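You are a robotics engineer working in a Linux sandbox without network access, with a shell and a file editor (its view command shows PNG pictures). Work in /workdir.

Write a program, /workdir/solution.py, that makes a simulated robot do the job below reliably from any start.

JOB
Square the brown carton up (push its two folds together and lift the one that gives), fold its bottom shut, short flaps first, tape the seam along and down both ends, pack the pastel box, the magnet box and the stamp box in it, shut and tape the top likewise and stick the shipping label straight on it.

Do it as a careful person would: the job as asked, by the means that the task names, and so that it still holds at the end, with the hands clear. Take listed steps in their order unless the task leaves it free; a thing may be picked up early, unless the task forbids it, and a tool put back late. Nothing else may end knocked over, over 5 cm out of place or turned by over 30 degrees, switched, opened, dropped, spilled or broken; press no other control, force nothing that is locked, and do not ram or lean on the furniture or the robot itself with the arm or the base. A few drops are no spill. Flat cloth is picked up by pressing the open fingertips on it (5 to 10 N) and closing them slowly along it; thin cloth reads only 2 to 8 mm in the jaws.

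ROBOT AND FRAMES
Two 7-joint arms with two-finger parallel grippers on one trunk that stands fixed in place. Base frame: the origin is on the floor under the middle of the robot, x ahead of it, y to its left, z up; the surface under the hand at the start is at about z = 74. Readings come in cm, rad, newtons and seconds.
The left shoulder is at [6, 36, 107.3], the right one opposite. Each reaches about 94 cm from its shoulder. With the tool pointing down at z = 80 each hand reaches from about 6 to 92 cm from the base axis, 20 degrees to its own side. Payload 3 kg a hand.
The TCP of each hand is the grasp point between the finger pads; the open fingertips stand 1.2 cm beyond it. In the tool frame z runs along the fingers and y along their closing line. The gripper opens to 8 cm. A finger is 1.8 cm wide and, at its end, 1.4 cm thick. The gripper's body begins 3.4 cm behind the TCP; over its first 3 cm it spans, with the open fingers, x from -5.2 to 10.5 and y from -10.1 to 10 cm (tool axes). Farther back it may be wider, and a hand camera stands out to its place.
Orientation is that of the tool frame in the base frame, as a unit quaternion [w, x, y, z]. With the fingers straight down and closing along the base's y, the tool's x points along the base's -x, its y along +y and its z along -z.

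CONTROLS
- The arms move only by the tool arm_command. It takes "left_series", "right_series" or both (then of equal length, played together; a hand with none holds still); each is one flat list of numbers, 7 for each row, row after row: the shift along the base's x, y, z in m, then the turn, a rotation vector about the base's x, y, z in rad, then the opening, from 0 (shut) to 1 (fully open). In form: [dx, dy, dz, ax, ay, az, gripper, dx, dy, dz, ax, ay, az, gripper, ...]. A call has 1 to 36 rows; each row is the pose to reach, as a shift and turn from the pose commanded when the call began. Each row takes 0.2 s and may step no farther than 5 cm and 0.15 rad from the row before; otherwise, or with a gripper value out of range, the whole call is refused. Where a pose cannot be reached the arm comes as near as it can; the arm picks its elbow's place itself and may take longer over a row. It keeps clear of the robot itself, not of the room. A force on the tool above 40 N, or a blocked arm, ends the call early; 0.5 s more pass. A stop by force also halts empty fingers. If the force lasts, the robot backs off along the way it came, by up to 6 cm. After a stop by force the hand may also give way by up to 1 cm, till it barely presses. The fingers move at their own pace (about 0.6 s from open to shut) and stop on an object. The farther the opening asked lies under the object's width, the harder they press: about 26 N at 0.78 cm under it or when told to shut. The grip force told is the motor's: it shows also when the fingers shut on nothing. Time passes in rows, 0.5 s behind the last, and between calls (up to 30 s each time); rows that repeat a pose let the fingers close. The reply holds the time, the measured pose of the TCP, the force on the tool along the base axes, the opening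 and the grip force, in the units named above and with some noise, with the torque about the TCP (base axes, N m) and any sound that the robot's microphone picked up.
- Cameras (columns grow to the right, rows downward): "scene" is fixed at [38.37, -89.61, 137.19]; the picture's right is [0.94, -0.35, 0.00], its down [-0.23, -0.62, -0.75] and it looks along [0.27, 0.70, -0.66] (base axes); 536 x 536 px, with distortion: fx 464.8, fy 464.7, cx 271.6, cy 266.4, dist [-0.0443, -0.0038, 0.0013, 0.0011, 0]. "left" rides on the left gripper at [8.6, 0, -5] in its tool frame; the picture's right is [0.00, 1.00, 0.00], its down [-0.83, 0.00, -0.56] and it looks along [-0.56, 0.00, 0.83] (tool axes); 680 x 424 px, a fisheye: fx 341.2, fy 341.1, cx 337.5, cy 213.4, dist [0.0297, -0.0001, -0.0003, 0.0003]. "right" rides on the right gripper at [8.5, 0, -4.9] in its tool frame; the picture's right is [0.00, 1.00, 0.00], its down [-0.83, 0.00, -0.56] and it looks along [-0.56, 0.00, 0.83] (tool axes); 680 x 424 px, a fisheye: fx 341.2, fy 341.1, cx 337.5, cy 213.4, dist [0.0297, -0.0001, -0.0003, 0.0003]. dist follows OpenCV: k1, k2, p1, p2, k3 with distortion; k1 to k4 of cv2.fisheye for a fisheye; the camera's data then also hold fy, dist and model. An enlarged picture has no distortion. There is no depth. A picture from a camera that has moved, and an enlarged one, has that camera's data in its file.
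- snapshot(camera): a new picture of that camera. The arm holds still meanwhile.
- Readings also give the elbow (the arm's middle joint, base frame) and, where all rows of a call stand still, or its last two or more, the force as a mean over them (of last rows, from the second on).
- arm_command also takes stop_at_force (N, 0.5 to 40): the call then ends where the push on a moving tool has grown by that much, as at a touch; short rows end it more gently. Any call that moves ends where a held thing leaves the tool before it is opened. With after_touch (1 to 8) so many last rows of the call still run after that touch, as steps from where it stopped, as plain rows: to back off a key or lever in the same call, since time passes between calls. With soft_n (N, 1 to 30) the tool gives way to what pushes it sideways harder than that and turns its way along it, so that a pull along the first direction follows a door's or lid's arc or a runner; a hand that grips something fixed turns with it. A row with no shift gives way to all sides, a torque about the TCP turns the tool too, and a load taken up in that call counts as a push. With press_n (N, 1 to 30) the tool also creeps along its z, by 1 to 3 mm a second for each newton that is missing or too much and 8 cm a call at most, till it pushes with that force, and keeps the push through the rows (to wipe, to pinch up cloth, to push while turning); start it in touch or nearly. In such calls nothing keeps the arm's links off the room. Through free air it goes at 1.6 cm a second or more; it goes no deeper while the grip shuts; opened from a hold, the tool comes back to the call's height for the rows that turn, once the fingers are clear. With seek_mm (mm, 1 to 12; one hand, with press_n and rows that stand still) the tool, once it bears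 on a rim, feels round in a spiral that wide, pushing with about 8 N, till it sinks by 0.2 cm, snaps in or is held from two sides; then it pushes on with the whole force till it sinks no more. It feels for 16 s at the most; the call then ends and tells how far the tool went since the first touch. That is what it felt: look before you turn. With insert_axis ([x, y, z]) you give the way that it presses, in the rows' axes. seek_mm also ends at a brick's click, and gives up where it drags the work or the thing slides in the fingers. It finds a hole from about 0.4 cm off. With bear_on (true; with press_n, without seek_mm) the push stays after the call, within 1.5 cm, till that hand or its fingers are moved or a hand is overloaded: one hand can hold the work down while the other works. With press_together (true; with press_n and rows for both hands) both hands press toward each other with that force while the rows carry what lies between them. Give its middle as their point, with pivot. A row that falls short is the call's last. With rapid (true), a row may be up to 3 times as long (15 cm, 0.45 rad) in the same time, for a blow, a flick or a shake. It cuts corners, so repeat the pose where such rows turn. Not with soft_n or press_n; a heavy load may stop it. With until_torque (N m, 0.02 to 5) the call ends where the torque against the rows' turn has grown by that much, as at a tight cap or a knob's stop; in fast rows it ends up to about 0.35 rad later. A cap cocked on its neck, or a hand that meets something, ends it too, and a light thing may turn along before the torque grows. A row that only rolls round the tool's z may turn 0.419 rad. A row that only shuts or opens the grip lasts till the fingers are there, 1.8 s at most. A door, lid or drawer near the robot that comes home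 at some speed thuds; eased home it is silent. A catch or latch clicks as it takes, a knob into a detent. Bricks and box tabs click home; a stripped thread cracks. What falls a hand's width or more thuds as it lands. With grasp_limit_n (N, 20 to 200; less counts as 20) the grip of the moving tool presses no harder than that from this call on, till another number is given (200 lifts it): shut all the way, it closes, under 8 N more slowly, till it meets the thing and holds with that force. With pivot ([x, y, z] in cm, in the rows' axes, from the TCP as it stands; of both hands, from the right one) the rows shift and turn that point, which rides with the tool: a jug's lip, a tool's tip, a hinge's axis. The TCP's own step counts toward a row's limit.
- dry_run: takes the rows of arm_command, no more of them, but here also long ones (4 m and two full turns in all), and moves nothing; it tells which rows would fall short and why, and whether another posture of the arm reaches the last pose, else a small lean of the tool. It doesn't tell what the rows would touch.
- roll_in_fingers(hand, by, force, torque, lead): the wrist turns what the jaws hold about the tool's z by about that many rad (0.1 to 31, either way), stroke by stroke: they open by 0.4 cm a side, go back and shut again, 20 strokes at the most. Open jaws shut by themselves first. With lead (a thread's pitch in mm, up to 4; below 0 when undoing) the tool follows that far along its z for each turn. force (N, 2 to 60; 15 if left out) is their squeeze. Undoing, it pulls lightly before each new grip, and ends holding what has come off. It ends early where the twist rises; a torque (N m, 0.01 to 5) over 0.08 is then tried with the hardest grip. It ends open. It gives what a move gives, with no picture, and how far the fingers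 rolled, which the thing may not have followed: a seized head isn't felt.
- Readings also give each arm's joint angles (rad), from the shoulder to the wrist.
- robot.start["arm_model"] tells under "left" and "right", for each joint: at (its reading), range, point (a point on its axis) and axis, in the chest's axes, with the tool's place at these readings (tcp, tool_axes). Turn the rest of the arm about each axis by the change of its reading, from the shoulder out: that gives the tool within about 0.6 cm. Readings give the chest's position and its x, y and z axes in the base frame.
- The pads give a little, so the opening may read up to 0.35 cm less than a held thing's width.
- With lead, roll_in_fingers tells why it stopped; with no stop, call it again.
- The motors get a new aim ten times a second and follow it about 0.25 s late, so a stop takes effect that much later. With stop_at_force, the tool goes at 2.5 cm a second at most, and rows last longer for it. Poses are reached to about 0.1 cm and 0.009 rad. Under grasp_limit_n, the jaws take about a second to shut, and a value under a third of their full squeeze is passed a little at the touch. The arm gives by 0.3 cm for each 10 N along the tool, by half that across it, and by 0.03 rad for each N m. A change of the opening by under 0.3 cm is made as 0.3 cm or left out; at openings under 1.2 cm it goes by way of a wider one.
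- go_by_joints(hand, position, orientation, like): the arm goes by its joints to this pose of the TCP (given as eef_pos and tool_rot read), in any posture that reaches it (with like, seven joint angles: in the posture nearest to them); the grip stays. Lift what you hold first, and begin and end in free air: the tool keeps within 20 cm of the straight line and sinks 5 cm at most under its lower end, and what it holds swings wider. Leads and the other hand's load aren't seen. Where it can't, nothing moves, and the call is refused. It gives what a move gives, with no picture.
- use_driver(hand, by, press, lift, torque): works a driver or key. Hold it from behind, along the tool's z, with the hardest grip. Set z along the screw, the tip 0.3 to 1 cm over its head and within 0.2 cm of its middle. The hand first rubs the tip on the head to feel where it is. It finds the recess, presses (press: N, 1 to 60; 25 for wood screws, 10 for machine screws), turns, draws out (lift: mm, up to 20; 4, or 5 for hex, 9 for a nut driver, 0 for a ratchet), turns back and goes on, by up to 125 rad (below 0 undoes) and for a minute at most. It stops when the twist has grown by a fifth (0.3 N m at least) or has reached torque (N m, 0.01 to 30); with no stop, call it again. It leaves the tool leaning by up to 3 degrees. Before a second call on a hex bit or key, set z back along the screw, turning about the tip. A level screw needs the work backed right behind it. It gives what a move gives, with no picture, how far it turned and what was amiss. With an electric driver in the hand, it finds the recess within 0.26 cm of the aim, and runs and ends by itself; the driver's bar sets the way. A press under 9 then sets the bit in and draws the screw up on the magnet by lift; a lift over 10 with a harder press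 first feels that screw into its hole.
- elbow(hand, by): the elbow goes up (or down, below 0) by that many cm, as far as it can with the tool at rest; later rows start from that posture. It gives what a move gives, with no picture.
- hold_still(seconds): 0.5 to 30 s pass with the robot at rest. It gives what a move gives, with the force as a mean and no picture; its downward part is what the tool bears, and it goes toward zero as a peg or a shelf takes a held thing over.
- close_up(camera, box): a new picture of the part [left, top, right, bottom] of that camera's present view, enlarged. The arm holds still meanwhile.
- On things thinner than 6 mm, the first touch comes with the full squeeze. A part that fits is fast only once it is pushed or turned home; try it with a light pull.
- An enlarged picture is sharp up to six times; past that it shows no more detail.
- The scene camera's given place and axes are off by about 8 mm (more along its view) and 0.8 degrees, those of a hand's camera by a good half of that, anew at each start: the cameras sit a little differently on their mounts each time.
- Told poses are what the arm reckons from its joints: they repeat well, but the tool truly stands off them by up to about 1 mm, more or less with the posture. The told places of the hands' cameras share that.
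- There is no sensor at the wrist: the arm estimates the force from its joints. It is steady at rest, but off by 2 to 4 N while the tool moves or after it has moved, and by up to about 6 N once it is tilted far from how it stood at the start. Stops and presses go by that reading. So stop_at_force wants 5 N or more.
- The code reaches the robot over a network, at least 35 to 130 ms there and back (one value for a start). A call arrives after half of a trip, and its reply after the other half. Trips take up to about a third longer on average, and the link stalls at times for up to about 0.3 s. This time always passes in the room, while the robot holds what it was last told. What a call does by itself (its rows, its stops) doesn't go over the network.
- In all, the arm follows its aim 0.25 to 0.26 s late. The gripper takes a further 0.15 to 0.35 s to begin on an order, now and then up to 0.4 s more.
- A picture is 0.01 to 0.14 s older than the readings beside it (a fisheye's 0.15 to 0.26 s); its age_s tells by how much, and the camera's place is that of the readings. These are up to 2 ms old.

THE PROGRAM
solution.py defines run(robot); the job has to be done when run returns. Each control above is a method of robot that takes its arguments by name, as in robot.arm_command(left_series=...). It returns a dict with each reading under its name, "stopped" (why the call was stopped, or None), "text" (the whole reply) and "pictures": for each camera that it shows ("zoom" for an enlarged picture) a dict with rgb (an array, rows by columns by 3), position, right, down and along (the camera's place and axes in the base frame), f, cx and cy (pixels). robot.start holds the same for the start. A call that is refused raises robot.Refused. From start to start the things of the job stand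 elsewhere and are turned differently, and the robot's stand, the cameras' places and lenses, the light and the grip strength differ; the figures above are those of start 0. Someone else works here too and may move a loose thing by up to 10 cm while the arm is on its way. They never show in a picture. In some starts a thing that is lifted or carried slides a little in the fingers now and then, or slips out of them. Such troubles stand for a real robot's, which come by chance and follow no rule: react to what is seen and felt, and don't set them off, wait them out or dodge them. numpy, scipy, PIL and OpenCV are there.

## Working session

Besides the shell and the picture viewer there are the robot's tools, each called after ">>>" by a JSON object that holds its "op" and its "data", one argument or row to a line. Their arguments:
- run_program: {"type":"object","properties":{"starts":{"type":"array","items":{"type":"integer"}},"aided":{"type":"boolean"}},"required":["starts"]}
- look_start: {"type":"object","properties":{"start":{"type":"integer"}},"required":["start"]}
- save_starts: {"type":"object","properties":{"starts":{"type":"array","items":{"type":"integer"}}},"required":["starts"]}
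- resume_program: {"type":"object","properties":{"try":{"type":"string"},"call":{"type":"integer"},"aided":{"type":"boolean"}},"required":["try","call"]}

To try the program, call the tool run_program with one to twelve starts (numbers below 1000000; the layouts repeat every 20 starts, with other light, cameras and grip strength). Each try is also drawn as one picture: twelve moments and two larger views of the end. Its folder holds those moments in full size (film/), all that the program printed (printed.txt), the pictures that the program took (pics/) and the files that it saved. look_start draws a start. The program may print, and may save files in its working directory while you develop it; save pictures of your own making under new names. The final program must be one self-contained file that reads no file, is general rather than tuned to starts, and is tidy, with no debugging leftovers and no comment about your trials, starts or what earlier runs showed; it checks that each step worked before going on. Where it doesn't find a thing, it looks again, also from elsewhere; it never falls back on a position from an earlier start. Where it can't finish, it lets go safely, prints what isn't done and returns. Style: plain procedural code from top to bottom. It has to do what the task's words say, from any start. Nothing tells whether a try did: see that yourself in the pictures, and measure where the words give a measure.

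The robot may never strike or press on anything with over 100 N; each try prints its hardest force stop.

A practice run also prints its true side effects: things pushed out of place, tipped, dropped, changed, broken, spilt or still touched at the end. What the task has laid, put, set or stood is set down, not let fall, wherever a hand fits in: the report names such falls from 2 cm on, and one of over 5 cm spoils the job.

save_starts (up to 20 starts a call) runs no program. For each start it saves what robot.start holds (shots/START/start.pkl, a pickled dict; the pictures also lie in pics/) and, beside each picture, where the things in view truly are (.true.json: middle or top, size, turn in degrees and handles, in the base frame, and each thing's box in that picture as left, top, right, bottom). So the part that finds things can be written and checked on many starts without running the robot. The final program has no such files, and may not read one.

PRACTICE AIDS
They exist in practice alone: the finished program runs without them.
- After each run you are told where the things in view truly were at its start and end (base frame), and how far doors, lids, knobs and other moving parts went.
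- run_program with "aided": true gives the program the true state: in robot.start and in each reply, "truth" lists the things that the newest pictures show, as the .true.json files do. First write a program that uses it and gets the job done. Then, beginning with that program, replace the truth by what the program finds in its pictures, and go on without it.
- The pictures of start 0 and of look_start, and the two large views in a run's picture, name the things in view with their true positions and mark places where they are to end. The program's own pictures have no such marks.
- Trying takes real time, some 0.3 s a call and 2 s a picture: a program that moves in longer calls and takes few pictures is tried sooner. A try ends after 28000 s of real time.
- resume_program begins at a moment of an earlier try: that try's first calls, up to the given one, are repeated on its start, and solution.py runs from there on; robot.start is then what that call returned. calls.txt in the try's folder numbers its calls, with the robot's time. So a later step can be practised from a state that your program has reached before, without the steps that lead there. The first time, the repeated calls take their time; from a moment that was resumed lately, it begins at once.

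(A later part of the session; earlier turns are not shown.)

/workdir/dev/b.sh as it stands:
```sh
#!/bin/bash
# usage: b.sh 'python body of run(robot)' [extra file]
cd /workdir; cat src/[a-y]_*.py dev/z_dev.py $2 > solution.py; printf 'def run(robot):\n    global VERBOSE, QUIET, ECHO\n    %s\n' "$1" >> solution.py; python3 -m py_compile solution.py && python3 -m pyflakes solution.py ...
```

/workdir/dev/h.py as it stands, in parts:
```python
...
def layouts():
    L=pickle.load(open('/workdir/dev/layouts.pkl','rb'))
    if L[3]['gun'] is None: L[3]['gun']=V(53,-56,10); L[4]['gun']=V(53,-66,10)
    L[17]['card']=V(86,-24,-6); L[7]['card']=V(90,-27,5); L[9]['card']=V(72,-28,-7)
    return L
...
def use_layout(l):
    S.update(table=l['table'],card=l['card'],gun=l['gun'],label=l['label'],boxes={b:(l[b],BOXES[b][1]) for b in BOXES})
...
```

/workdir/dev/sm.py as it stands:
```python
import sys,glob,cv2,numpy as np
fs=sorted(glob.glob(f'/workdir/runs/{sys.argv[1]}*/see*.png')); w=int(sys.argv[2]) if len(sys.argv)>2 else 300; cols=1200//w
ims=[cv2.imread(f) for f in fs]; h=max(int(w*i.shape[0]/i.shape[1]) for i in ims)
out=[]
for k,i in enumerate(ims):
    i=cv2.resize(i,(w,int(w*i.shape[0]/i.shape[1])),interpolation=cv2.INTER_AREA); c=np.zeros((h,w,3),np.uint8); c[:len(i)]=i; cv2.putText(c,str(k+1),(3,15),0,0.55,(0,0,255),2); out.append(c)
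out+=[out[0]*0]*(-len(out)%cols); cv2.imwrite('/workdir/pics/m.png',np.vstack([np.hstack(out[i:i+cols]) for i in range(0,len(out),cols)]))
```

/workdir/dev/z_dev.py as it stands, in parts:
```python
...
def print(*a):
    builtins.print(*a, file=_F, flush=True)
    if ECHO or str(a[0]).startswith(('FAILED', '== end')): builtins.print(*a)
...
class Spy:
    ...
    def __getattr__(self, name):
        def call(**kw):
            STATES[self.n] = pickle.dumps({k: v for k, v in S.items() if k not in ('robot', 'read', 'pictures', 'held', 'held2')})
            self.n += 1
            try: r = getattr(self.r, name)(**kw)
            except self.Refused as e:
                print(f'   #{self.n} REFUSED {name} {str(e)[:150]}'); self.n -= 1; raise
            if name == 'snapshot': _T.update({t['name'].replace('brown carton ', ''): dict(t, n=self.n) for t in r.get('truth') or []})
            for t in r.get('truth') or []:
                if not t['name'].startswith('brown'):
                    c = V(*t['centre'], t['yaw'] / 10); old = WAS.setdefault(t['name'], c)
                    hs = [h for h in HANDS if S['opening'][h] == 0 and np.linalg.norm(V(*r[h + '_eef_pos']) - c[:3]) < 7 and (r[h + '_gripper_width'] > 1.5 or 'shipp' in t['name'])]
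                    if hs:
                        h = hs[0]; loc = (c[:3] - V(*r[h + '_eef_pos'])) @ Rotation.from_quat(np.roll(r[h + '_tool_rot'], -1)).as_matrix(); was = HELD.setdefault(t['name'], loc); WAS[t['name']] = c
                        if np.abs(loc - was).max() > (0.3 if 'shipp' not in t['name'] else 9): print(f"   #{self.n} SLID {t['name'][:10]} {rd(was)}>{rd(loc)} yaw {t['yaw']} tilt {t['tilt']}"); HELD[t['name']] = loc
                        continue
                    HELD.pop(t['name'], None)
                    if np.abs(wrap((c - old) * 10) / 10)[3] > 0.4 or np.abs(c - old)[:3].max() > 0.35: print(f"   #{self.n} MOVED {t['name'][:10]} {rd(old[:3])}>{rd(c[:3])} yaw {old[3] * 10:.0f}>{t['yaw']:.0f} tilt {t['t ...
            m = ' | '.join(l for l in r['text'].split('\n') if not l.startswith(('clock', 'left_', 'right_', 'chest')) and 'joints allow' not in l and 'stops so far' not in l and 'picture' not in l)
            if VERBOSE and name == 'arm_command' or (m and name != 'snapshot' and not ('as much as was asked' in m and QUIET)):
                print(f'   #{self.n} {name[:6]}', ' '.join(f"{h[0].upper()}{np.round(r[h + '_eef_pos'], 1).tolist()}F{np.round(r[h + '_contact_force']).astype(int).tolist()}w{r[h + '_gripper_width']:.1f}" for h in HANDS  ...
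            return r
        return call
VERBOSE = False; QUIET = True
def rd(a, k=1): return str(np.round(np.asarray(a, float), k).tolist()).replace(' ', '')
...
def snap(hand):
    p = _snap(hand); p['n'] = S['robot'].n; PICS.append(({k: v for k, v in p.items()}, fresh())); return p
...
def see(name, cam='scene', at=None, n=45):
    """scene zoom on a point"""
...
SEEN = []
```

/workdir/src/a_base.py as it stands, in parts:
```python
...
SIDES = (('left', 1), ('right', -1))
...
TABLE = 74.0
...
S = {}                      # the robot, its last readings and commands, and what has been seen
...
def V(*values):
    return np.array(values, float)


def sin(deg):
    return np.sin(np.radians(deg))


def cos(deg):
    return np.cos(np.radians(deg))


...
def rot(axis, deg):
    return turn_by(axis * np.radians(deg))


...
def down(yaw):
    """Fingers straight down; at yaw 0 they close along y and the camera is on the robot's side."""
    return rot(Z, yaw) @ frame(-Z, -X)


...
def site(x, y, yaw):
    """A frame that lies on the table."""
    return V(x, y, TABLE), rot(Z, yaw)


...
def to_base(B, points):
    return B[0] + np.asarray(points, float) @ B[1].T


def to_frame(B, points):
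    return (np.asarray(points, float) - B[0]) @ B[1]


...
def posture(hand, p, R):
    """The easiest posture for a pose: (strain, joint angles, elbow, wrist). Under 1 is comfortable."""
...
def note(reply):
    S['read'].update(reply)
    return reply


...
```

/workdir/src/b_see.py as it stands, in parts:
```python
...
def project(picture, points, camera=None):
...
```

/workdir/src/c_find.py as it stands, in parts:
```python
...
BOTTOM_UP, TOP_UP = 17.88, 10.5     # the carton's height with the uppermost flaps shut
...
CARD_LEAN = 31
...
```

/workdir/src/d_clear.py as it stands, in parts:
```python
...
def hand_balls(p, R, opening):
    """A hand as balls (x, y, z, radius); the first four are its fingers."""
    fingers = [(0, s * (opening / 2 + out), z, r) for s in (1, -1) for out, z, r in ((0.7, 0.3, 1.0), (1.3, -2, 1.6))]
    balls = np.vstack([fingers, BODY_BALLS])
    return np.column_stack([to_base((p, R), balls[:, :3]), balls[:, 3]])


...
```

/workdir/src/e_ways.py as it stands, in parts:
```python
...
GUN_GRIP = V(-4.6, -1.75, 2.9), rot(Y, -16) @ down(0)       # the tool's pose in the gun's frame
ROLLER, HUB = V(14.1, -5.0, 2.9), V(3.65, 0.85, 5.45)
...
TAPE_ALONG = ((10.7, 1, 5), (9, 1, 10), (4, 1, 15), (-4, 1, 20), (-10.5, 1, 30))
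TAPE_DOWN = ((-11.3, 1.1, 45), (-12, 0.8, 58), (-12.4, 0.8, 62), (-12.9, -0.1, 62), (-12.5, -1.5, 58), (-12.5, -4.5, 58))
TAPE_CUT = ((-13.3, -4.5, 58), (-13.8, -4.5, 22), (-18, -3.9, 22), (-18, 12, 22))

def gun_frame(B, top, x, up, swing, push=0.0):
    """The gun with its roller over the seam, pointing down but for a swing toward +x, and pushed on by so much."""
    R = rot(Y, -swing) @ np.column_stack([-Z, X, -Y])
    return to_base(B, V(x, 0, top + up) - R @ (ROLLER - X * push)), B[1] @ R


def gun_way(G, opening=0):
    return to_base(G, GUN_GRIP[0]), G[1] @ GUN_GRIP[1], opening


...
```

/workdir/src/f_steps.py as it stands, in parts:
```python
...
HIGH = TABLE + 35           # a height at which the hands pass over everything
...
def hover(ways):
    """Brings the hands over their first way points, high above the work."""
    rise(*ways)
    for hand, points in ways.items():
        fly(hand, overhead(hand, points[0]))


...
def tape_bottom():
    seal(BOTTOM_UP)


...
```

>>> {"op": "resume_program", "data": {
  "try": "065_start8",
  "call": 147,
  "aided": true
}}

```text
start 8: the program ran to its end; ended at 354 s after 67 calls; force stops 0; side effects: none; picture: runs/066_start8/film.png
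truly, at the start (base frame, cm): brown carton middle [66.4, -23.8, 74.2], turned -80.0 degrees; pastel box middle [49.0, -0.8, 75.3], turned -114.0 degrees; brown carton inside top [62.0, -24.5, 81.8], turned -80.0 degrees; magnet box middle [82.3, -2.8, 75.6], turned -77.0 degrees; stamp box middle [66.1, -5.0, 75.8], turned -25.0 degrees; shipping label middle [68.6, 13.4, 81.5], turned -100.0 degrees; brown carton left bottom flap middle [57.4, -21.8, 74.8], turned to 0.0 degrees (shut 90.0, open 0.0); brown carton front bottom flap middle [57.6, -25.3, 74.2], turned to 0.0 degrees (shut 90.0, open 0.0); brown carton back bottom flap middle [60.2, -40.1, 75.1], turned to 0.0 degrees (shut 90.0, open 0.0); brown carton left wall middle [65.7, -20.3, 74.8], turned to 2.0 degrees (shut 90.0, open 0.0); brown carton right bottom flap middle [61.2, -43.5, 74.4], turned to -0.0 degrees (shut 90.0, open 0.0); brown carton back wall middle [69.0, -38.5, 75.1], turned to 178.0 degrees (shut 90.0, open 0.0); brown carton right wall middle [69.6, -42.0, 74.4], turned to 2.0 degrees (shut 90.0, open 0.0); brown carton left top flap middle [74.1, -18.8, 74.8], turned to 0.0 degrees (shut 90.0, open 0.0); brown carton front top flap middle [75.1, -22.2, 74.2], turned to 0.0 degrees (shut 90.0, open 0.0); brown carton back top flap middle [77.7, -37.0, 75.1], turned to 0.0 degrees (shut 90.0, open 0.0)
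truly, at the end (base frame, cm): brown carton middle [55.7, -16.6, 86.6], turned -161.0 degrees; pastel box middle [49.0, -0.8, 75.3], turned -114.0 degrees; brown carton inside top [58.2, -23.8, 91.1], turned -161.0 degrees; magnet box middle [82.3, -2.8, 75.6], turned -77.0 degrees; stamp box middle [66.1, -4.6, 75.8], turned -27.0 degrees; shipping label middle [68.6, 13.4, 81.5], turned -100.0 degrees; brown carton front bottom flap middle [56.9, -20.2, 91.7], turned to 90.4 degrees (shut 90.0, open 0.0); brown carton back bottom flap middle [58.8, -27.7, 91.7], turned to 90.4 degrees (shut 90.0, open 0.0); brown carton right bottom flap middle [50.9, -26.5, 90.9], turned to 96.5 degrees (shut 90.0, open 0.0); brown carton back wall middle [60.0, -31.3, 86.6], turned to 92.6 degrees (shut 90.0, open 0.0); brown carton left bottom flap middle [64.8, -21.4, 91.0], turned to 94.4 degrees (shut 90.0, open 0.0); brown carton right wall middle [47.3, -27.5, 86.6], turned to 87.4 degrees (shut 90.0, open 0.0); brown carton left wall middle [68.5, -20.3, 86.6], turned to 87.4 degrees (shut 90.0, open 0.0); brown carton front top flap middle [55.7, -16.6, 77.8], turned to -0.1 degrees (shut 90.0, open 0.0); brown carton back top flap middle [60.0, -31.2, 77.8], turned to 0.9 degrees (shut 90.0, open 0.0); brown carton right top flap middle [47.3, -27.5, 78.2], turned to -0.0 degrees (shut 90.0, open 0.0)
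truly, parts that move: brown carton left bottom flap turns from 90 (shut) to 0 (open) degrees: 0 at the start, -0.7 to 159.1 on the way, 94.4 at the end; brown carton front bottom flap turns from 90 (shut) to 0 (open) degrees: 0 at the start, -0.4 to 90.4 on the way, 90.4 at the end; brown carton back bottom flap turns from 90 (shut) to 0 (open) degrees: 0 at the start, -1.9 to 90.5 on the way, 90.4 at the end; brown carton left wall turns from 90 (shut) to 0 (open) degrees: 2 at the start, 2 to 108.9 on the way, 87.4 at the end; brown carton right bottom flap turns from 90 (shut) to 0 (open) degrees: -0 at the start, -0.3 to 162.8 on the way, 96.5 at the end; brown carton back wall turns from 90 (shut) to 0 (open) degrees: 178 at the start, 71.1 to 178 on the way, 92.6 at the end; brown carton right wall turns from 90 (shut) to 0 (open) degrees: 2 at the start, 2 to 108.9 on the way, 87.4 at the end; brown carton left top flap turns from 90 (shut) to 0 (open) degrees: 0 at the start, 0 to 0 on the way, 0 at the end
== end at call 214 t=354
```

```bash
cd /workdir; grep -v "^  File" runs/066_start8/log.txt | sed 's/arm_co //; s/\.0\b//g' | awk '{n=substr($1,2)+0} n>=170' | cut -c1-120
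```

```text
   #170 R[58.9,-62.8,76.9]F[2,-1,-1]w5 
   #171 R[58.9,-62.8,76.9]F[2,-2,1]w2.2 
   #172 R[58.9,-62.7,79.9]F[3,-1,-6]w2.2 
   #173 R[58.9,-62.6,99]F[1,0,-5]w2.2 
   #174 R[67.4,-33.2,118.8]F[-2,-4,-9]w2.2 
   #175 R[74.3,-18.5,118.8]F[-3,-4,-10]w2.2 
   #176 R[72.8,-18.9,105.8]F[-2,-3,-9]w2.2 
   #177 R[70,-19.8,111.4]F[-1,-3,-9]w2.2 heard: rip, rip
   #178 R[69.3,-20,111.8]F[-2,-3,-6]w2.2 heard: rip
   #179 R[69.3,-20,111.8]F[-2,-3,-2]w2.2 
   #180 R[69.3,-20,111.8]F[-2,-3,1]w2.2 
   #181 R[66.2,-21,111.9]F[-2,-4,0]w2.2 heard: rip
   #182 R[59.8,-23,111.8]F[-2,-3,1]w2.2 heard: rip
   #183 L[57.3,-16.7,94.1]F[-2,1,1]w8 
   #184 L[57.4,-16.7,93.3]F[-1,1,8]w8 
   #185 L[57.4,-16.7,93.3]F[-1,1,16]w8 
   #186 L[57.4,-16.7,93.3]F[-1,1,19]w8 
   #187 L[57.4,-16.7,93.3]F[-1,1,21]w8 
   #188 L[57.5,-16.8,93.3]F[0,1,23]w8 
   #189 R[50.7,-26,111.5]F[-1,-3,1]w2.2 heard: rip, rip, rip
   #190 R[41.4,-28.9,110.6]F[0,-4,-2]w2.2 heard: rip, rip
   #191 R[41.5,-28.9,110.6]F[-2,-4,2]w2.2 
   #192 R[36.6,-30.4,108.2]F[-4,-2,-3]w2.2 
   #193 R[32.9,-31.6,105.2]F[-4,-3,-1]w2.2 
   #194 R[31.8,-32,104.1]F[-2,-3,-10]w2.2 
   #195 R[31.3,-32.1,103.2]F[-4,-5,-10]w2.2 heard: rip
   #196 R[32.4,-31.7,102.7]F[-5,-4,-10]w2.2 
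   #197 R[32.4,-31.8,99.8]F[-3,-3,-9]w2.2 
   #198 R[31.7,-32,99.7]F[-2,-4,-10]w2.2 
   #199 R[40.7,-29.2,105.6]F[-2,-3,-9]w2.2 heard: snap
   #200 R[36.8,-30.4,122]F[-3,-5,-10]w2.2 
   #201 L[55,-9.1,106]F[0,-1,0]w8 
   #202 R[58.9,-62.6,78.9]F[1,0,-6]w2.2 
   #203 R[58.8,-62.6,77]F[0,0,-4]w2.2 stopped in row 6 (right hand): the force on the tool changed by as much as was ask
   #204 R[58.9,-62.6,77]F[1,-1,-2]w5 
   #205 R[58.7,-62.6,86.9]F[1,-2,-2]w5 
   #206 R[58.8,-62.6,109]F[0,-1,-2]w5 
   #208 L[54.5,-2.8,109]F[1,-2,1]w8 
   #210 R[54.5,-44.8,109]F[0,-1,-2]w8 
  #214 find_standing: [58.1,-23.8,18.6][90,83,95,79,90] fill 0.95 err [0.2,0.1,0] b:90,90,94,96 t:-0,1,?,-0 th87,
  #214 seam_covered: True
```

```bash
cd /workdir; cat >> dev/z_dev.py <<'EOF'
def ends(top):
    """dev: pictures of both tape ends"""
    B = site(*S['carton'])
    hover({'left': [(to_base(B, V(20, 16, 0)), rot(X, -10) @ down(-110), 8)], 'right': [(to_base(B, V(-18, -12, 0)), down(50), 8)]})
    for h, s in SIDES:
        p = snap(h); c = to_base(B, V(s * 11.4, 0, top - 2.5)); uv = project(p, c); r = 9 * p['f'] / np.linalg.norm(c - p['position'])
        z = S['robot'].close_up(camera=h, box=[int(v) for v in np.clip((uv[0] - r, uv[1] - r, uv[0] + r, uv[1] + r), 0, (679, 423, 679, 423))])
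        note(z); SEEN.append(0); cv2.imwrite(f'see{len(SEEN):02}.png', z['pictures']['zoom']['rgb'][..., ::-1])
    hover({'right': [(V(30, -25, HIGH), down(0), 8)]})
    see('', at=to_base(B, V(-11.4, 0, top - 2.5)), n=40)
    see('', at=to_base(B, V(11.4, 0, top - 2.5)), n=40)
EOF
cat > dev/x.py <<'EOF'
def x1(): ends(BOTTOM_UP)
EOF
dev/b.sh 'dev_run(robot,[x1]*7,"066_start8",6,6)' dev/x.py
```

```text
(no output)
```

>>> {"op": "resume_program", "data": {
  "try": "066_start8",
  "call": 214,
  "aided": true
}}

```text
start 8: the program ran to its end; ended at 366 s after 15 calls; force stops 0; side effects: none; picture: runs/067_start8/film.png
truly, at the start (base frame, cm): brown carton middle [66.4, -23.8, 74.2], turned -80.0 degrees; pastel box middle [49.0, -0.8, 75.3], turned -114.0 degrees; brown carton inside top [62.0, -24.5, 81.8], turned -80.0 degrees; magnet box middle [82.3, -2.8, 75.6], turned -77.0 degrees; stamp box middle [66.1, -5.0, 75.8], turned -25.0 degrees; shipping label middle [68.6, 13.4, 81.5], turned -100.0 degrees; brown carton left bottom flap middle [57.4, -21.8, 74.8], turned to 0.0 degrees (shut 90.0, open 0.0); brown carton front bottom flap middle [57.6, -25.3, 74.2], turned to 0.0 degrees (shut 90.0, open 0.0); brown carton back bottom flap middle [60.2, -40.1, 75.1], turned to 0.0 degrees (shut 90.0, open 0.0); brown carton left wall middle [65.7, -20.3, 74.8], turned to 2.0 degrees (shut 90.0, open 0.0); brown carton right bottom flap middle [61.2, -43.5, 74.4], turned to -0.0 degrees (shut 90.0, open 0.0); brown carton back wall middle [69.0, -38.5, 75.1], turned to 178.0 degrees (shut 90.0, open 0.0); brown carton right wall middle [69.6, -42.0, 74.4], turned to 2.0 degrees (shut 90.0, open 0.0); brown carton left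 top flap middle [74.1, -18.8, 74.8], turned to 0.0 degrees (shut 90.0, open 0.0); brown carton front top flap middle [75.1, -22.2, 74.2], turned to 0.0 degrees (shut 90.0, open 0.0); brown carton back top flap middle [77.7, -37.0, 75.1], turned to 0.0 degrees (shut 90.0, open 0.0)
truly, at the end (base frame, cm): brown carton middle [55.7, -16.6, 86.6], turned -161.0 degrees; pastel box middle [49.0, -0.8, 75.3], turned -114.0 degrees; brown carton inside top [58.2, -23.8, 91.1], turned -161.0 degrees; magnet box middle [82.3, -2.8, 75.6], turned -77.0 degrees; stamp box middle [66.1, -4.6, 75.8], turned -27.0 degrees; shipping label middle [68.6, 13.4, 81.5], turned -100.0 degrees; brown carton left bottom flap middle [64.8, -21.4, 91.0], turned to 94.4 degrees (shut 90.0, open 0.0); brown carton right bottom flap middle [50.9, -26.5, 90.9], turned to 96.5 degrees (shut 90.0, open 0.0); brown carton right wall middle [47.3, -27.5, 86.6], turned to 87.4 degrees (shut 90.0, open 0.0); brown carton left wall middle [68.5, -20.3, 86.6], turned to 87.4 degrees (shut 90.0, open 0.0); brown carton front bottom flap middle [56.9, -20.2, 91.7], turned to 90.4 degrees (shut 90.0, open 0.0); brown carton back bottom flap middle [58.8, -27.7, 91.7], turned to 90.4 degrees (shut 90.0, open 0.0); label feeder middle [71.1, 13.0, 77.7], turned -100.0 degrees; brown carton right top flap middle [47.3, -27.5, 78.2], turned to -0.0 degrees (shut 90.0, open 0.0); brown carton left top flap middle [68.5, -20.3, 78.2], turned to 0.0 degrees (shut 90.0, open 0.0); brown carton front top flap middle [55.7, -16.6, 77.8], turned to -0.1 degrees (shut 90.0, open 0.0)
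truly, parts that move: brown carton left bottom flap turns from 90 (shut) to 0 (open) degrees: 0 at the start, 0 to 94.5 on the way, 94.4 at the end; brown carton front bottom flap turns from 90 (shut) to 0 (open) degrees: 0 at the start, 0 to 90.4 on the way, 90.4 at the end; brown carton back bottom flap turns from 90 (shut) to 0 (open) degrees: 0 at the start, 0 to 90.5 on the way, 90.4 at the end; brown carton left wall turns from 90 (shut) to 0 (open) degrees: 2 at the start, 2 to 87.5 on the way, 87.4 at the end; brown carton right bottom flap turns from 90 (shut) to 0 (open) degrees: -0 at the start, -0 to 96.6 on the way, 96.5 at the end; brown carton back wall turns from 90 (shut) to 0 (open) degrees: 178 at the start, 92.5 to 178 on the way, 92.6 at the end; brown carton right wall turns from 90 (shut) to 0 (open) degrees: 2 at the start, 2 to 87.5 on the way, 87.4 at the end; brown carton left top flap turns from 90 (shut) to 0 (open) degrees: 0 at the start, 0 to 0 on the way, 0 at the end
== 6 x1 at call 214 t=354
   #221 close_  3.75 times; it has an f, cx and cy of its own
   #224 close_  3.24 times; it has an f, cx and cy of its own
   #228 close_  6.67 times; it has an f, cx and cy of its own
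   #229 close_  6.69 times; it has an f, cx and cy of its own
== end at call 229 t=366
```

```bash
cd /workdir; python3 dev/sm.py 067 300
```

```text
(no output)
```

View /workdir/pics/m.png

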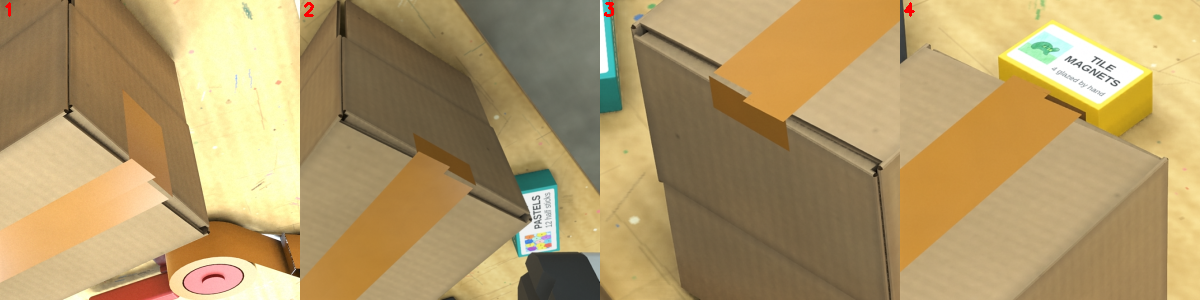

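```bash
cd /workdir; python3 - <<'EOF'
p='dev/z_dev.py'; s=open(p).read()
s=s.replace("""            m = ' | '.join(l for l""","""            if TAPING and name == 'arm_command':
                T = {t['name']: t for t in r.get('truth') or []}
                if 'brown carton' in T and 'red tape gun' in T and T['red tape gun']['tilt'] > 60:
                    c, g = T['brown carton'], T['red tape gun']; R = Rotation.from_quat(np.roll(r['right_tool_rot'], -1)).as_matrix() @ GUN_GRIP[1].T
                    B = site(*S['carton']); print('      wall', rd(to_frame(B, V(*c['centre'])), 2), 'roller', rd(to_frame(B, V(*g['centre']) + R @ (ROLLER - Z * 2.9)) - Z * TAPING, 2), 'FL', rd(r['left_contact_force'], 0))
            m = ' | '.join(l for l""")
s=s.replace("VERBOSE = False;","TAPING = 0; VERBOSE = False;")
open(p,'w').write(s)
EOF
cat > dev/x.py <<'EOF'
def x1():
    global TAPING
    G = site(*S['gun'])
    hover({'right': [(to_base(G, V(8, -3, 0)), G[1] @ rot(Y, 30) @ down(0), 8)]})
    p = snap('right'); c = to_base(G, V(9, -1, 4)); uv = project(p, c); r = 9 * p['f'] / np.linalg.norm(c - p['position'])
    z = S['robot'].close_up(camera='right', box=[int(v) for v in np.clip((uv[0] - r, uv[1] - r, uv[0] + r, uv[1] + r), 0, (679, 423, 679, 423))]); note(z)
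    q = z['pictures']['zoom']; g = np.stack(np.meshgrid(np.arange(-1, 19, 1/30), np.arange(7, -9, -1/30)), -1)
    for hgt in (5.4,):
        d = to_base(G, np.dstack([g, np.full(g.shape[:2], hgt)])) - q['position']
        im = cv2.remap(q['rgb'], (q['cx'] + q['f'] * (d @ q['right']) / (d @ q['along'])).astype(np.float32), (q['cy'] + q['f'] * (d @ q['down']) / (d @ q['along'])).astype(np.float32), cv2.INTER_LINEAR)
        im[::60, ::4] = 0; im[::4, 30::60] = 0; cv2.imwrite('gun.png', im[..., ::-1])
    print('camera at', rd(to_frame(G, q['position'])), [t for t in z['truth'] if 'gun' in t['name']])
    TAPING = BOTTOM_UP
    tape_bottom()
EOF
dev/b.sh 'VERBOSE=True; ECHO=False; dev_run(robot,[x1]*6,"065_start8",5,5)' dev/x.py
```

```text
(no output)
```

>>> {"op": "resume_program", "data": {
  "try": "065_start8",
  "call": 147,
  "aided": true
}}

```text
start 8: the program ran to its end; ended at 358 s after 70 calls; force stops 0; side effects: none; picture: runs/068_start8/film.png
truly, at the start (base frame, cm): brown carton middle [66.4, -23.8, 74.2], turned -80.0 degrees; pastel box middle [49.0, -0.8, 75.3], turned -114.0 degrees; brown carton inside top [62.0, -24.5, 81.8], turned -80.0 degrees; magnet box middle [82.3, -2.8, 75.6], turned -77.0 degrees; stamp box middle [66.1, -5.0, 75.8], turned -25.0 degrees; shipping label middle [68.6, 13.4, 81.5], turned -100.0 degrees; brown carton left bottom flap middle [57.4, -21.8, 74.8], turned to 0.0 degrees (shut 90.0, open 0.0); brown carton front bottom flap middle [57.6, -25.3, 74.2], turned to 0.0 degrees (shut 90.0, open 0.0); brown carton back bottom flap middle [60.2, -40.1, 75.1], turned to 0.0 degrees (shut 90.0, open 0.0); brown carton left wall middle [65.7, -20.3, 74.8], turned to 2.0 degrees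 (shut 90.0, open 0.0); brown carton right bottom flap middle [61.2, -43.5, 74.4], turned to -0.0 degrees (shut 90.0, open 0.0); brown carton back wall middle [69.0, -38.5, 75.1], turned to 178.0 degrees (shut 90.0, open 0.0); brown carton right wall middle [69.6, -42.0, 74.4], turned to 2.0 degrees (shut 90.0, open 0.0); brown carton left top flap middle [74.1, -18.8, 74.8], turned to 0.0 degrees (shut 90.0, open 0.0); brown carton front top flap middle [75.1, -22.2, 74.2], turned to 0.0 degrees (shut 90.0, open 0.0); brown carton back top flap middle [77.7, -37.0, 75.1], turned to 0.0 degrees (shut 90.0, open 0.0)
truly, at the end (base frame, cm): brown carton middle [55.7, -16.5, 86.6], turned -161.0 degrees; pastel box middle [49.0, -0.8, 75.3], turned -114.0 degrees; brown carton inside top [58.2, -23.7, 91.1], turned -161.0 degrees; magnet box middle [82.3, -2.8, 75.6], turned -77.0 degrees; stamp box middle [66.1, -4.6, 75.8], turned -27.0 degrees; shipping label middle [68.6, 13.4, 81.5], turned -100.0 degrees; brown carton front bottom flap middle [56.9, -20.1, 91.7], turned to 90.4 degrees (shut 90.0, open 0.0); brown carton back bottom flap middle [58.9, -27.6, 91.7], turned to 90.4 degrees (shut 90.0, open 0.0); brown carton right bottom flap middle [51.0, -26.4, 90.9], turned to 96.5 degrees (shut 90.0, open 0.0); brown carton back wall middle [60.1, -31.2, 86.6], turned to 92.6 degrees (shut 90.0, open 0.0); brown carton left bottom flap middle [64.8, -21.3, 91.0], turned to 94.4 degrees (shut 90.0, open 0.0); brown carton right wall middle [47.3, -27.5, 86.6], turned to 87.4 degrees (shut 90.0, open 0.0); brown carton left wall middle [68.5, -20.2, 86.6], turned to 87.4 degrees (shut 90.0, open 0.0); brown carton front top flap middle [55.7, -16.5, 77.8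], turned to -0.1 degrees (shut 90.0, open 0.0); brown carton back top flap middle [60.1, -31.1, 77.8], turned to 1.4 degrees (shut 90.0, open 0.0); brown carton right top flap middle [47.3, -27.5, 78.2], turned to -0.0 degrees (shut 90.0, open 0.0)
truly, parts that move: brown carton left bottom flap turns from 90 (shut) to 0 (open) degrees: 0 at the start, 0 to 94.5 on the way, 94.4 at the end; brown carton front bottom flap turns from 90 (shut) to 0 (open) degrees: 0 at the start, 0 to 90.4 on the way, 90.4 at the end; brown carton back bottom flap turns from 90 (shut) to 0 (open) degrees: 0 at the start, 0 to 90.5 on the way, 90.4 at the end; brown carton left wall turns from 90 (shut) to 0 (open) degrees: 2 at the start, 2 to 87.5 on the way, 87.4 at the end; brown carton right bottom flap turns from 90 (shut) to 0 (open) degrees: -0 at the start, -0 to 96.6 on the way, 96.5 at the end; brown carton back wall turns from 90 (shut) to 0 (open) degrees: 178 at the start, 92.5 to 178 on the way, 92.6 at the end; brown carton right wall turns from 90 (shut) to 0 (open) degrees: 2 at the start, 2 to 87.5 on the way, 87.4 at the end; brown carton left top flap turns from 90 (shut) to 0 (open) degrees: 0 at the start, 0 to 0 on the way, 0 at the end
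== end at call 217 t=358
```

```bash
cd /workdir; grep "camera at" runs/068_start8/log.txt | cut -c1-500; grep -v "^  File" runs/068_start8/log.txt | sed 's/arm_co //; s/\.0\b//g' | awk '/wall/{w=$0; next} {n=substr($1,2)+0} n>=177 && n<204{print $0, w; w=""}' | sed 's/heard://; s/  */ /g' | cut -c1-150
```

```text
camera at [-0.2,-0.9,43.8] [{'name': 'red tape gun', 'centre': [62.9, -60.6, 76.9], 'size': [30.7, 12.5, 5.8], 'yaw': 10.0, 'tilt': 0, 'foot_top_z': [74.0, 79.8], 'handles': [[54.0, -63.9, 76.9]]}]
 #177 R[58.8,-62.9,79.9]F[1,-1,-5]w2.2 
 #178 R[58.8,-62.7,99]F[1,0,-6]w2.2 
 #179 R[67.4,-33.2,118.8]F[-3,-4,-10]w2.2 wall [0.21,7.2,12.6] roller [5.02,-11.96,8.02] FL [-3,0,20]
 #180 R[74.2,-18.5,118.8]F[-3,-4,-10]w2.2 wall [0.21,7.2,12.6] roller [16.02,0.09,8.03] FL [-2,-1,20]
 #181 R[72.8,-19,105.8]F[-2,-4,-10]w2.2 wall [0.21,7.2,12.6] roller [14.46,0.06,-4.97] FL [-2,-0,20]
 #182 R[70,-19.9,111.4]F[0,-3,-9]w2.2 rip, rip wall [0.21,7.2,12.6] roller [11.77,-0.03,0.69] FL [-2,0,20]
 #183 R[69.1,-20.1,111.9]F[-1,-3,-5]w2.2 wall [0.21,7.2,12.6] roller [10.65,0.06,1.24] FL [-2,-0,20]
 #184 R[69.2,-20.1,111.9]F[-1,-3,-1]w2.2 wall [0.21,7.2,12.6] roller [10.63,0.12,1.14] FL [-2,-0,20]
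 #185 R[66,-21.1,112]F[-2,-3,-1]w2.2 rip wall [0.21,7.2,12.6] roller [9.05,0.11,1.16] FL [-2,-1,19]
 #186 R[59.8,-23.1,111.9]F[0,-3,-2]w2.2 rip wall [0.21,7.2,12.6] roller [4.22,0.05,1.2] FL [-2,-0,20]
 #187 L[57.3,-16.7,94.2]F[0,-1,2]w8 wall [0.14,7.32,12.6] roller [4.2,0.09,1.2] FL [0,-1,2]
 #188 L[57.3,-16.7,93.4]F[-1,0,9]w8 wall [0.14,7.32,12.6] roller [4.1,0.11,1.2] FL [-1,0,9]
 #189 L[57.4,-16.7,93.3]F[0,0,16]w8 wall [0.14,7.32,12.6] roller [4.11,0.09,1.2] FL [-0,-0,16]
 #190 L[57.4,-16.7,93.3]F[0,-1,20]w8 wall [0.14,7.32,12.6] roller [4.11,0.09,1.2] FL [-0,-1,20]
 #191 L[57.4,-16.7,93.3]F[0,-1,22]w8 wall [0.14,7.32,12.6] roller [4.11,0.09,1.2] FL [-0,-1,22]
 #192 R[50.6,-26,111.6]F[-1,-4,-1]w2.2 rip, rip, rip wall [0.17,7.42,12.6] roller [-3.8,-0.06,1.16] FL [-0,-1,22]
 #193 R[41.4,-28.9,110.7]F[-1,-2,-2]w2.2 rip, rip wall [0.17,7.42,12.6] roller [-10.18,0.01,1.15] FL [0,-1,22]
 #194 R[41.4,-29,110.7]F[-2,-3,1]w2.2 wall [0.17,7.42,12.6] roller [-10.16,0.02,1.15] FL [0,-1,22]
 #195 R[36.5,-30.6,108.4]F[-2,-3,-6]w2.2 wall [0.17,7.42,12.6] roller [-11.05,-0.01,1.18] FL [0,-1,22]
 #196 R[32.6,-31.7,105.3]F[-6,-3,-3]w2.2 wall [0.2,7.51,12.6] roller [-11.8,-0.02,0.93] FL [1,-1,22]
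 #197 R[31.6,-32,104.2]F[-3,-5,-10]w2.2 wall [0.2,7.51,12.6] roller [-12.4,0.12,0.59] FL [1,-1,22]
 #198 R[31.1,-32.2,103.2]F[-3,-3,-9]w2.2 wall [0.2,7.51,12.6] roller [-12.8,0.1,-0.18] FL [1,-0,22]
 #199 R[32.1,-31.9,103.2]F[-16,-7,4]w2.2 rip wall [0.49,7.42,12.6] roller [-12.34,-0.11,-0.96] FL [1,-1,22]
 #200 R[32.3,-31.8,99.9]F[-2,-4,-9]w2.2 wall [0.49,7.42,12.6] roller [-12.37,-0.03,-4.57] FL [0,-1,22]
 #201 R[31.6,-32.1,99.9]F[-2,-5,-10]w2.2 wall [0.49,7.42,12.6] roller [-13.13,-0.14,-4.57] FL [0,-1,21]
 #202 R[40.6,-29.2,105.7]F[-3,-4,-10]w2.2 wall [0.49,7.42,12.6] roller [-13.78,0.07,-4.62] FL [-1,-0,21]
 #203 R[36.6,-30.5,122.1]F[-3,-3,-10]w2.2 snap wall [0.49,7.42,12.6] roller [-18.03,-0.06,11.77] FL [-1,-1,21]
```

View /workdir/runs/068_start8/gun.png

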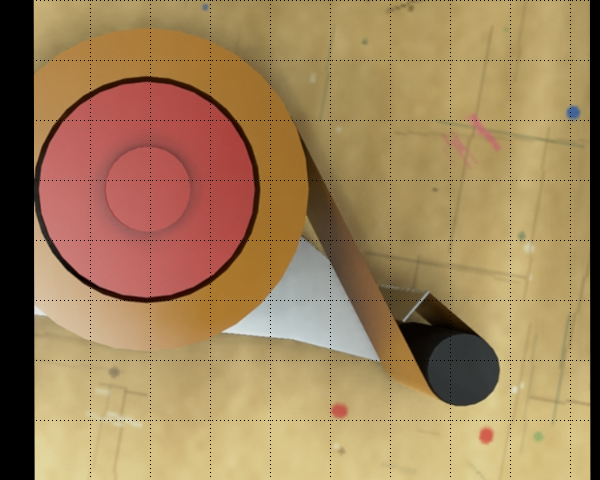

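```bash
cd /workdir; ls pics | head -40; ls runs | head -12; cat > dev/w5.py <<'EOF'
exec(open('dev/h.py').read())
L=layouts(); use_layout(L[8])
for top in (BOTTOM_UP,TOP_UP):
  for pl in ((57,-23,18),(52,-24,26),(48,-23,18),(60,-22,18)):
    B=site(*pl); out=[]
    for sw in (58,66,74,82,90):
        w=gun_way(gun_frame(B,top,-12.3,-5,sw)); st,q,e,wr=posture('right',*w[:2]); b=hand_balls(*w)
        out.append('%d: %.1f low%.1f q4 %.2f q7 %.1f'%(sw,st,(b[:,2]-b[:,3]).min()-TABLE,*(q[[3,6]] if q is not None else (0,0))))
    print(top,pl,' | '.join(out))
EOF
python3 dev/w5.py
```

```text
all_scene.png
m.png
002_start0
003_start0
004_start0
005_start0
006_start0
006_start16
007_start12
008_start12
009_start12
010_start12
011_start12
012_start12
17.88 (57, -23, 18) 58: 0.3 low17.2 q4 2.82 q7 -0.6 | 66: 0.4 low14.4 q4 2.84 q7 -0.9 | 74: 0.4 low11.5 q4 2.85 q7 -1.1 | 82: 0.3 low8.6 q4 2.84 q7 -1.3 | 90: 0.2 low5.7 q4 2.80 q7 -1.5
17.88 (52, -24, 26) 58: 0.1 low17.2 q4 2.75 q7 -0.7 | 66: 0.1 low14.4 q4 2.77 q7 -0.9 | 74: 0.1 low11.5 q4 2.77 q7 -1.1 | 82: 0.0 low8.6 q4 2.75 q7 -1.3 | 90: 0.0 low5.7 q4 2.72 q7 -1.5
17.88 (48, -23, 18) 58: 1.9 low17.2 q4 2.97 q7 -1.0 | 66: 2.1 low14.4 q4 2.98 q7 -1.3 | 74: 2.0 low11.5 q4 2.98 q7 -1.5 | 82: 1.8 low8.6 q4 2.95 q7 -1.7 | 90: 1.3 low5.7 q4 2.93 q7 -1.8
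17.88 (60, -22, 18) 58: 0.1 low17.2 q4 2.76 q7 -0.6 | 66: 0.2 low14.4 q4 2.79 q7 -0.8 | 74: 0.2 low11.5 q4 2.80 q7 -1.0 | 82: 0.2 low8.6 q4 2.78 q7 -1.3 | 90: 0.1 low5.7 q4 2.75 q7 -1.5
10.5 (57, -23, 18) 58: 0.2 low9.8 q4 2.79 q7 -0.8 | 66: 0.2 low7.0 q4 2.79 q7 -1.0 | 74: 0.1 low4.1 q4 2.77 q7 -1.2 | 82: 0.1 low1.2 q4 2.74 q7 -1.4 | 90: 0.1 low-1.7 q4 2.69 q7 -1.6
10.5 (52, -24, 26) 58: 0.1 low9.8 q4 2.73 q7 -0.8 | 66: 0.0 low7.0 q4 2.73 q7 -1.0 | 74: 0.0 low4.1 q4 2.71 q7 -1.2 | 82: 0.0 low1.2 q4 2.67 q7 -1.4 | 90: 0.0 low-1.7 q4 2.62 q7 -1.5
10.5 (48, -23, 18) 58: 1.7 low9.8 q4 2.95 q7 -1.1 | 66: 1.5 low7.0 q4 2.94 q7 -1.3 | 74: 1.1 low4.1 q4 2.92 q7 -1.5 | 82: 0.7 low1.2 q4 2.88 q7 -1.7 | 90: 0.3 low-1.7 q4 2.83 q7 -1.8
10.5 (60, -22, 18) 58: 0.1 low9.8 q4 2.72 q7 -0.8 | 66: 0.1 low7.0 q4 2.74 q7 -1.0 | 74: 0.1 low4.1 q4 2.73 q7 -1.2 | 82: 0.1 low1.2 q4 2.69 q7 -1.4 | 90: 0.1 low-1.7 q4 2.64 q7 -1.6
```

```bash
cd /workdir; cat > dev/x.py <<'EOF'
def x1():
    C = site(*S['card'])
    hover({'right': [(to_base(C, V(-22, 0, 0)), C[1] @ rot(Y, -20) @ down(180), 8)]})
    p = snap('right')
    pts = to_base(C, V(*[(t * sin(CARD_LEAN), y, t * cos(CARD_LEAN)) for t in (0, 31) for y in (-21, 21)])); uv = project(p, pts)
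    z = S['robot'].close_up(camera='right', box=[int(v) for v in np.clip((*uv.min(0), *uv.max(0)), 0, (679, 423, 679, 423))]); note(z)
    cv2.imwrite('card.png', z['pictures']['zoom']['rgb'][..., ::-1])
    hover({'right': [(V(40, -45, HIGH), down(0), 8)]})
EOF
ls runs/00[2-6]*/pics | head -30; ls runs/00[2-6]*/*.png | head -20
```

```text
runs/002_start0/pics:
000_left.json
000_left.png
000_right.json
000_right.png
000_scene.json
000_scene.png
001_zoom.json
001_zoom.png
002_zoom.json
002_zoom.png
003_zoom.json
003_zoom.png
004_zoom.json
004_zoom.png
005_zoom.json
005_zoom.png
006_zoom.json
006_zoom.png

runs/003_start0/pics:
000_left.json
000_left.png
000_right.json
000_right.png
000_scene.json
000_scene.png
002_zoom.json
002_zoom.png
006_zoom.json
runs/002_start0/film.png
runs/003_start0/film.png
runs/004_start0/film.png
runs/005_start0/film.png
runs/006_start0/film.png
runs/006_start16/film.png
```

```bash
cd /workdir; python3 - <<'EOF'
import cv2,numpy as np
ims=[cv2.resize(cv2.imread(f'runs/002_start0/pics/00{i}_zoom.png'),(200,200)) for i in range(1,7)]
cv2.imwrite('pics/m.png',np.hstack(ims))
EOF
```

```text
(no output)
```

View /workdir/pics/m.png

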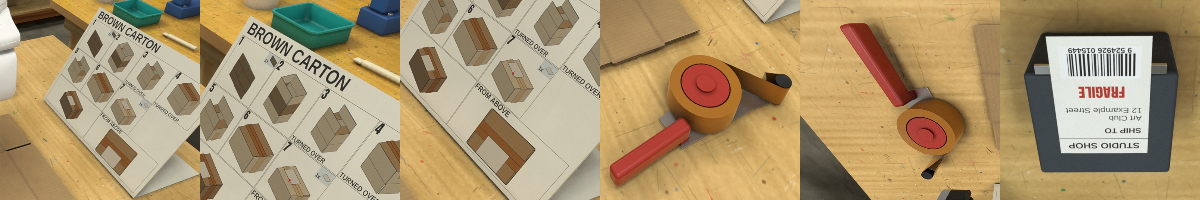

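View /workdir/runs/002_start0/pics/003_zoom.png

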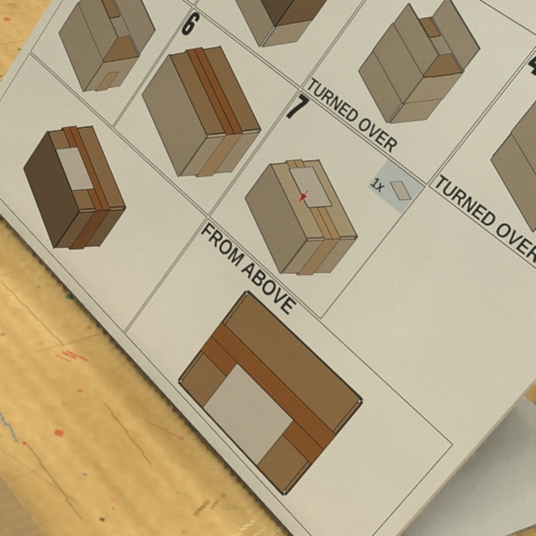

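```bash
cd /workdir; python3 - <<'EOF'
p='src/e_ways.py'; s=open(p).read()
s=s.replace("(-12.9, -0.1, 62), (-12.5, -1.5, 58), (-12.5, -4.5, 58))","(-12.7, -0.1, 62), (-12.3, -1.3, 58), (-12.1, -3.4, 58),\n             (-11.8, -5.6, 58))")
s=s.replace("TAPE_CUT = ((-13.3, -4.5, 58), (-13.8, -4.5, 22), (-18, -3.9, 22), (-18, 12, 22))","TAPE_CUT = ((-12.8, -5.3, 58), (-13.3, -5.3, 22), (-18, -4.7, 22), (-18, 12, 22))")
open(p,'w').write(s)
EOF
cat > dev/x.py <<'EOF'
def x1():
    global TAPING
    TAPING = BOTTOM_UP
    tape_bottom()
    TAPING = 0
    ends(BOTTOM_UP)
EOF
cat > dev/tl.sh <<'EOF'
#!/bin/bash
grep -v "^  File" /workdir/runs/$1*/log.txt | sed 's/arm_co //; s/\.0\b//g' | awk -v a=${2:--10} '/wall/{w=$0; next} w!=""&&/ R\[/{split(w,t,"[][,]"); if (t[6]<a || /snap/) print $0, w; w=""} /seam|FAILED|SLID|MOVED|thud/' | sed 's/heard://; s/  */ /g; s/FL.*//' | cut -c1-150
EOF
chmod +x dev/tl.sh; dev/b.sh 'VERBOSE=True; ECHO=False; dev_run(robot,[x1]*6,"065_start8",5,5)' dev/x.py
```

```text
(no output)
```

>>> {"op": "resume_program", "data": {
  "try": "065_start8",
  "call": 147,
  "aided": true
}}

```text
start 8: the program ran to its end; ended at 365 s after 81 calls; force stops 0; side effects: none; picture: runs/069_start8/film.png
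truly, at the start (base frame, cm): brown carton middle [66.4, -23.8, 74.2], turned -80.0 degrees; pastel box middle [49.0, -0.8, 75.3], turned -114.0 degrees; brown carton inside top [62.0, -24.5, 81.8], turned -80.0 degrees; magnet box middle [82.3, -2.8, 75.6], turned -77.0 degrees; stamp box middle [66.1, -5.0, 75.8], turned -25.0 degrees; shipping label middle [68.6, 13.4, 81.5], turned -100.0 degrees; brown carton left bottom flap middle [57.4, -21.8, 74.8], turned to 0.0 degrees (shut 90.0, open 0.0); brown carton front bottom flap middle [57.6, -25.3, 74.2], turned to 0.0 degrees (shut 90.0, open 0.0); brown carton back bottom flap middle [60.2, -40.1, 75.1], turned to 0.0 degrees (shut 90.0, open 0.0); brown carton left wall middle [65.7, -20.3, 74.8], turned to 2.0 degrees (shut 90.0, open 0.0); brown carton right bottom flap middle [61.2, -43.5, 74.4], turned to -0.0 degrees (shut 90.0, open 0.0); brown carton back wall middle [69.0, -38.5, 75.1], turned to 178.0 degrees (shut 90.0, open 0.0); brown carton right wall middle [69.6, -42.0, 74.4], turned to 2.0 degrees (shut 90.0, open 0.0); brown carton left top flap middle [74.1, -18.8, 74.8], turned to 0.0 degrees (shut 90.0, open 0.0); brown carton front top flap middle [75.1, -22.2, 74.2], turned to 0.0 degrees (shut 90.0, open 0.0); brown carton back top flap middle [77.7, -37.0, 75.1], turned to 0.0 degrees (shut 90.0, open 0.0)
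truly, at the end (base frame, cm): brown carton middle [57.5, -15.3, 86.6], turned -158.0 degrees; pastel box middle [49.0, -0.8, 75.3], turned -114.0 degrees; brown carton inside top [60.4, -22.4, 91.1], turned -158.0 degrees; magnet box middle [82.3, -2.8, 75.6], turned -77.0 degrees; stamp box middle [66.1, -4.6, 75.8], turned -27.0 degrees; shipping label middle [68.6, 13.4, 81.5], turned -100.0 degrees; brown carton left bottom flap middle [66.9, -19.6, 91.0], turned to 94.4 degrees (shut 90.0, open 0.0); brown carton left wall middle [70.5, -18.3, 86.6], turned to 87.4 degrees (shut 90.0, open 0.0); brown carton front bottom flap middle [59.0, -18.9, 91.7], turned to 90.4 degrees (shut 90.0, open 0.0); brown carton right bottom flap middle [53.3, -25.5, 90.9], turned to 96.5 degrees (shut 90.0, open 0.0); brown carton right wall middle [49.8, -26.8, 86.6], turned to 87.4 degrees (shut 90.0, open 0.0); brown carton back bottom flap middle [61.3, -26.3, 91.7], turned to 90.4 degrees (shut 90.0, open 0.0); label feeder middle [71.1, 13.0, 77.7], turned -100.0 degrees; brown carton left top flap middle [70.5, -18.3, 78.2], turned to 0.0 degrees (shut 90.0, open 0.0); brown carton right top flap middle [49.8, -26.8, 78.2], turned to -0.0 degrees (shut 90.0, open 0.0); brown carton front top flap middle [57.6, -15.4, 77.8], turned to 1.8 degrees (shut 90.0, open 0.0)
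truly, parts that move: brown carton left bottom flap turns from 90 (shut) to 0 (open) degrees: 0 at the start, 0 to 94.5 on the way, 94.4 at the end; brown carton front bottom flap turns from 90 (shut) to 0 (open) degrees: 0 at the start, 0 to 90.4 on the way, 90.4 at the end; brown carton back bottom flap turns from 90 (shut) to 0 (open) degrees: 0 at the start, 0 to 90.5 on the way, 90.4 at the end; brown carton left wall turns from 90 (shut) to 0 (open) degrees: 2 at the start, 2 to 87.5 on the way, 87.4 at the end; brown carton right bottom flap turns from 90 (shut) to 0 (open) degrees: -0 at the start, -0 to 96.6 on the way, 96.5 at the end; brown carton back wall turns from 90 (shut) to 0 (open) degrees: 178 at the start, 92.5 to 178 on the way, 92.6 at the end; brown carton right wall turns from 90 (shut) to 0 (open) degrees: 2 at the start, 2 to 87.5 on the way, 87.4 at the end; brown carton left top flap turns from 90 (shut) to 0 (open) degrees: 0 at the start, 0 to 0 on the way, 0 at the end
== end at call 228 t=365
```

```bash
cd /workdir; dev/tl.sh 069; python3 dev/sm.py 069 300
```

```text
 #189 R[41.4,-28.9,110.7]F[-1,-3,-2]w2.2 rip, rip wall [0.23,7.61,12.6] roller [-10.12,-0.07,1.14] 
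 #190 R[36.5,-30.5,108.4]F[-2,-3,-5]w2.2 wall [0.23,7.61,12.6] roller [-11.06,-0.05,1.18] 
 #191 R[32.7,-31.7,105.3]F[-4,-5,-3]w2.2 wall [0.23,7.61,12.6] roller [-11.79,-0.03,1.06] 
 #192 R[31.6,-32,104.2]F[-2,-4,-10]w2.2 wall [0.23,7.61,12.6] roller [-12.37,-0.03,0.57] 
 #193 R[31.2,-32.2,103.3]F[-6,-4,-10]w2.2 rip wall [0.23,7.61,12.6] roller [-12.81,-0.09,-0.44] 
 #194 R[32.3,-31.9,103.4]F[-14,-6,2]w2.2 wall [0.52,7.52,12.6] roller [-12.3,-0.32,-0.96] 
 #195 SLID red tape g [-4.3,1.7,1.2]>[-4.1,2.1,1.1] yaw 17 tilt 90
 #195 R[32.4,-31.8,101.4]F[-14,-8,8]w2.3 wall [1.71,7.98,12.6] roller [-11.7,-0.08,-1.94] 
 #196 SLID red tape g [-4.1,2.1,1.1]>[-4.1,1.6,1] yaw 16 tilt 90
 #196 R[33,-31.6,98.8]F[-2,-3,-9]w2.2 wall [2.6,8.11,12.6] roller [-11.92,-0.16,-5.69] 
 #197 R[32,-31.9,99.1]F[-1,-4,-10]w2.2 wall [2.6,8.11,12.6] roller [-12.87,-0.22,-5.39] 
 #198 R[41.1,-29,104.9]F[-2,-3,-10]w2.2 wall [2.6,8.11,12.6] roller [-13.29,-0.17,-5.22] 
 #199 R[36.6,-30.5,122.2]F[-2,-3,-10]w2.2 snap wall [2.6,8.11,12.6] roller [-18.06,-0.21,12.07] 
 #201 R[58.9,-62.7,78.9]F[1,0,-4]w2.2 wall [2.6,8.11,12.6] roller [-18.03,-0.11,12.07] 
 #213 seam_covered: True
```

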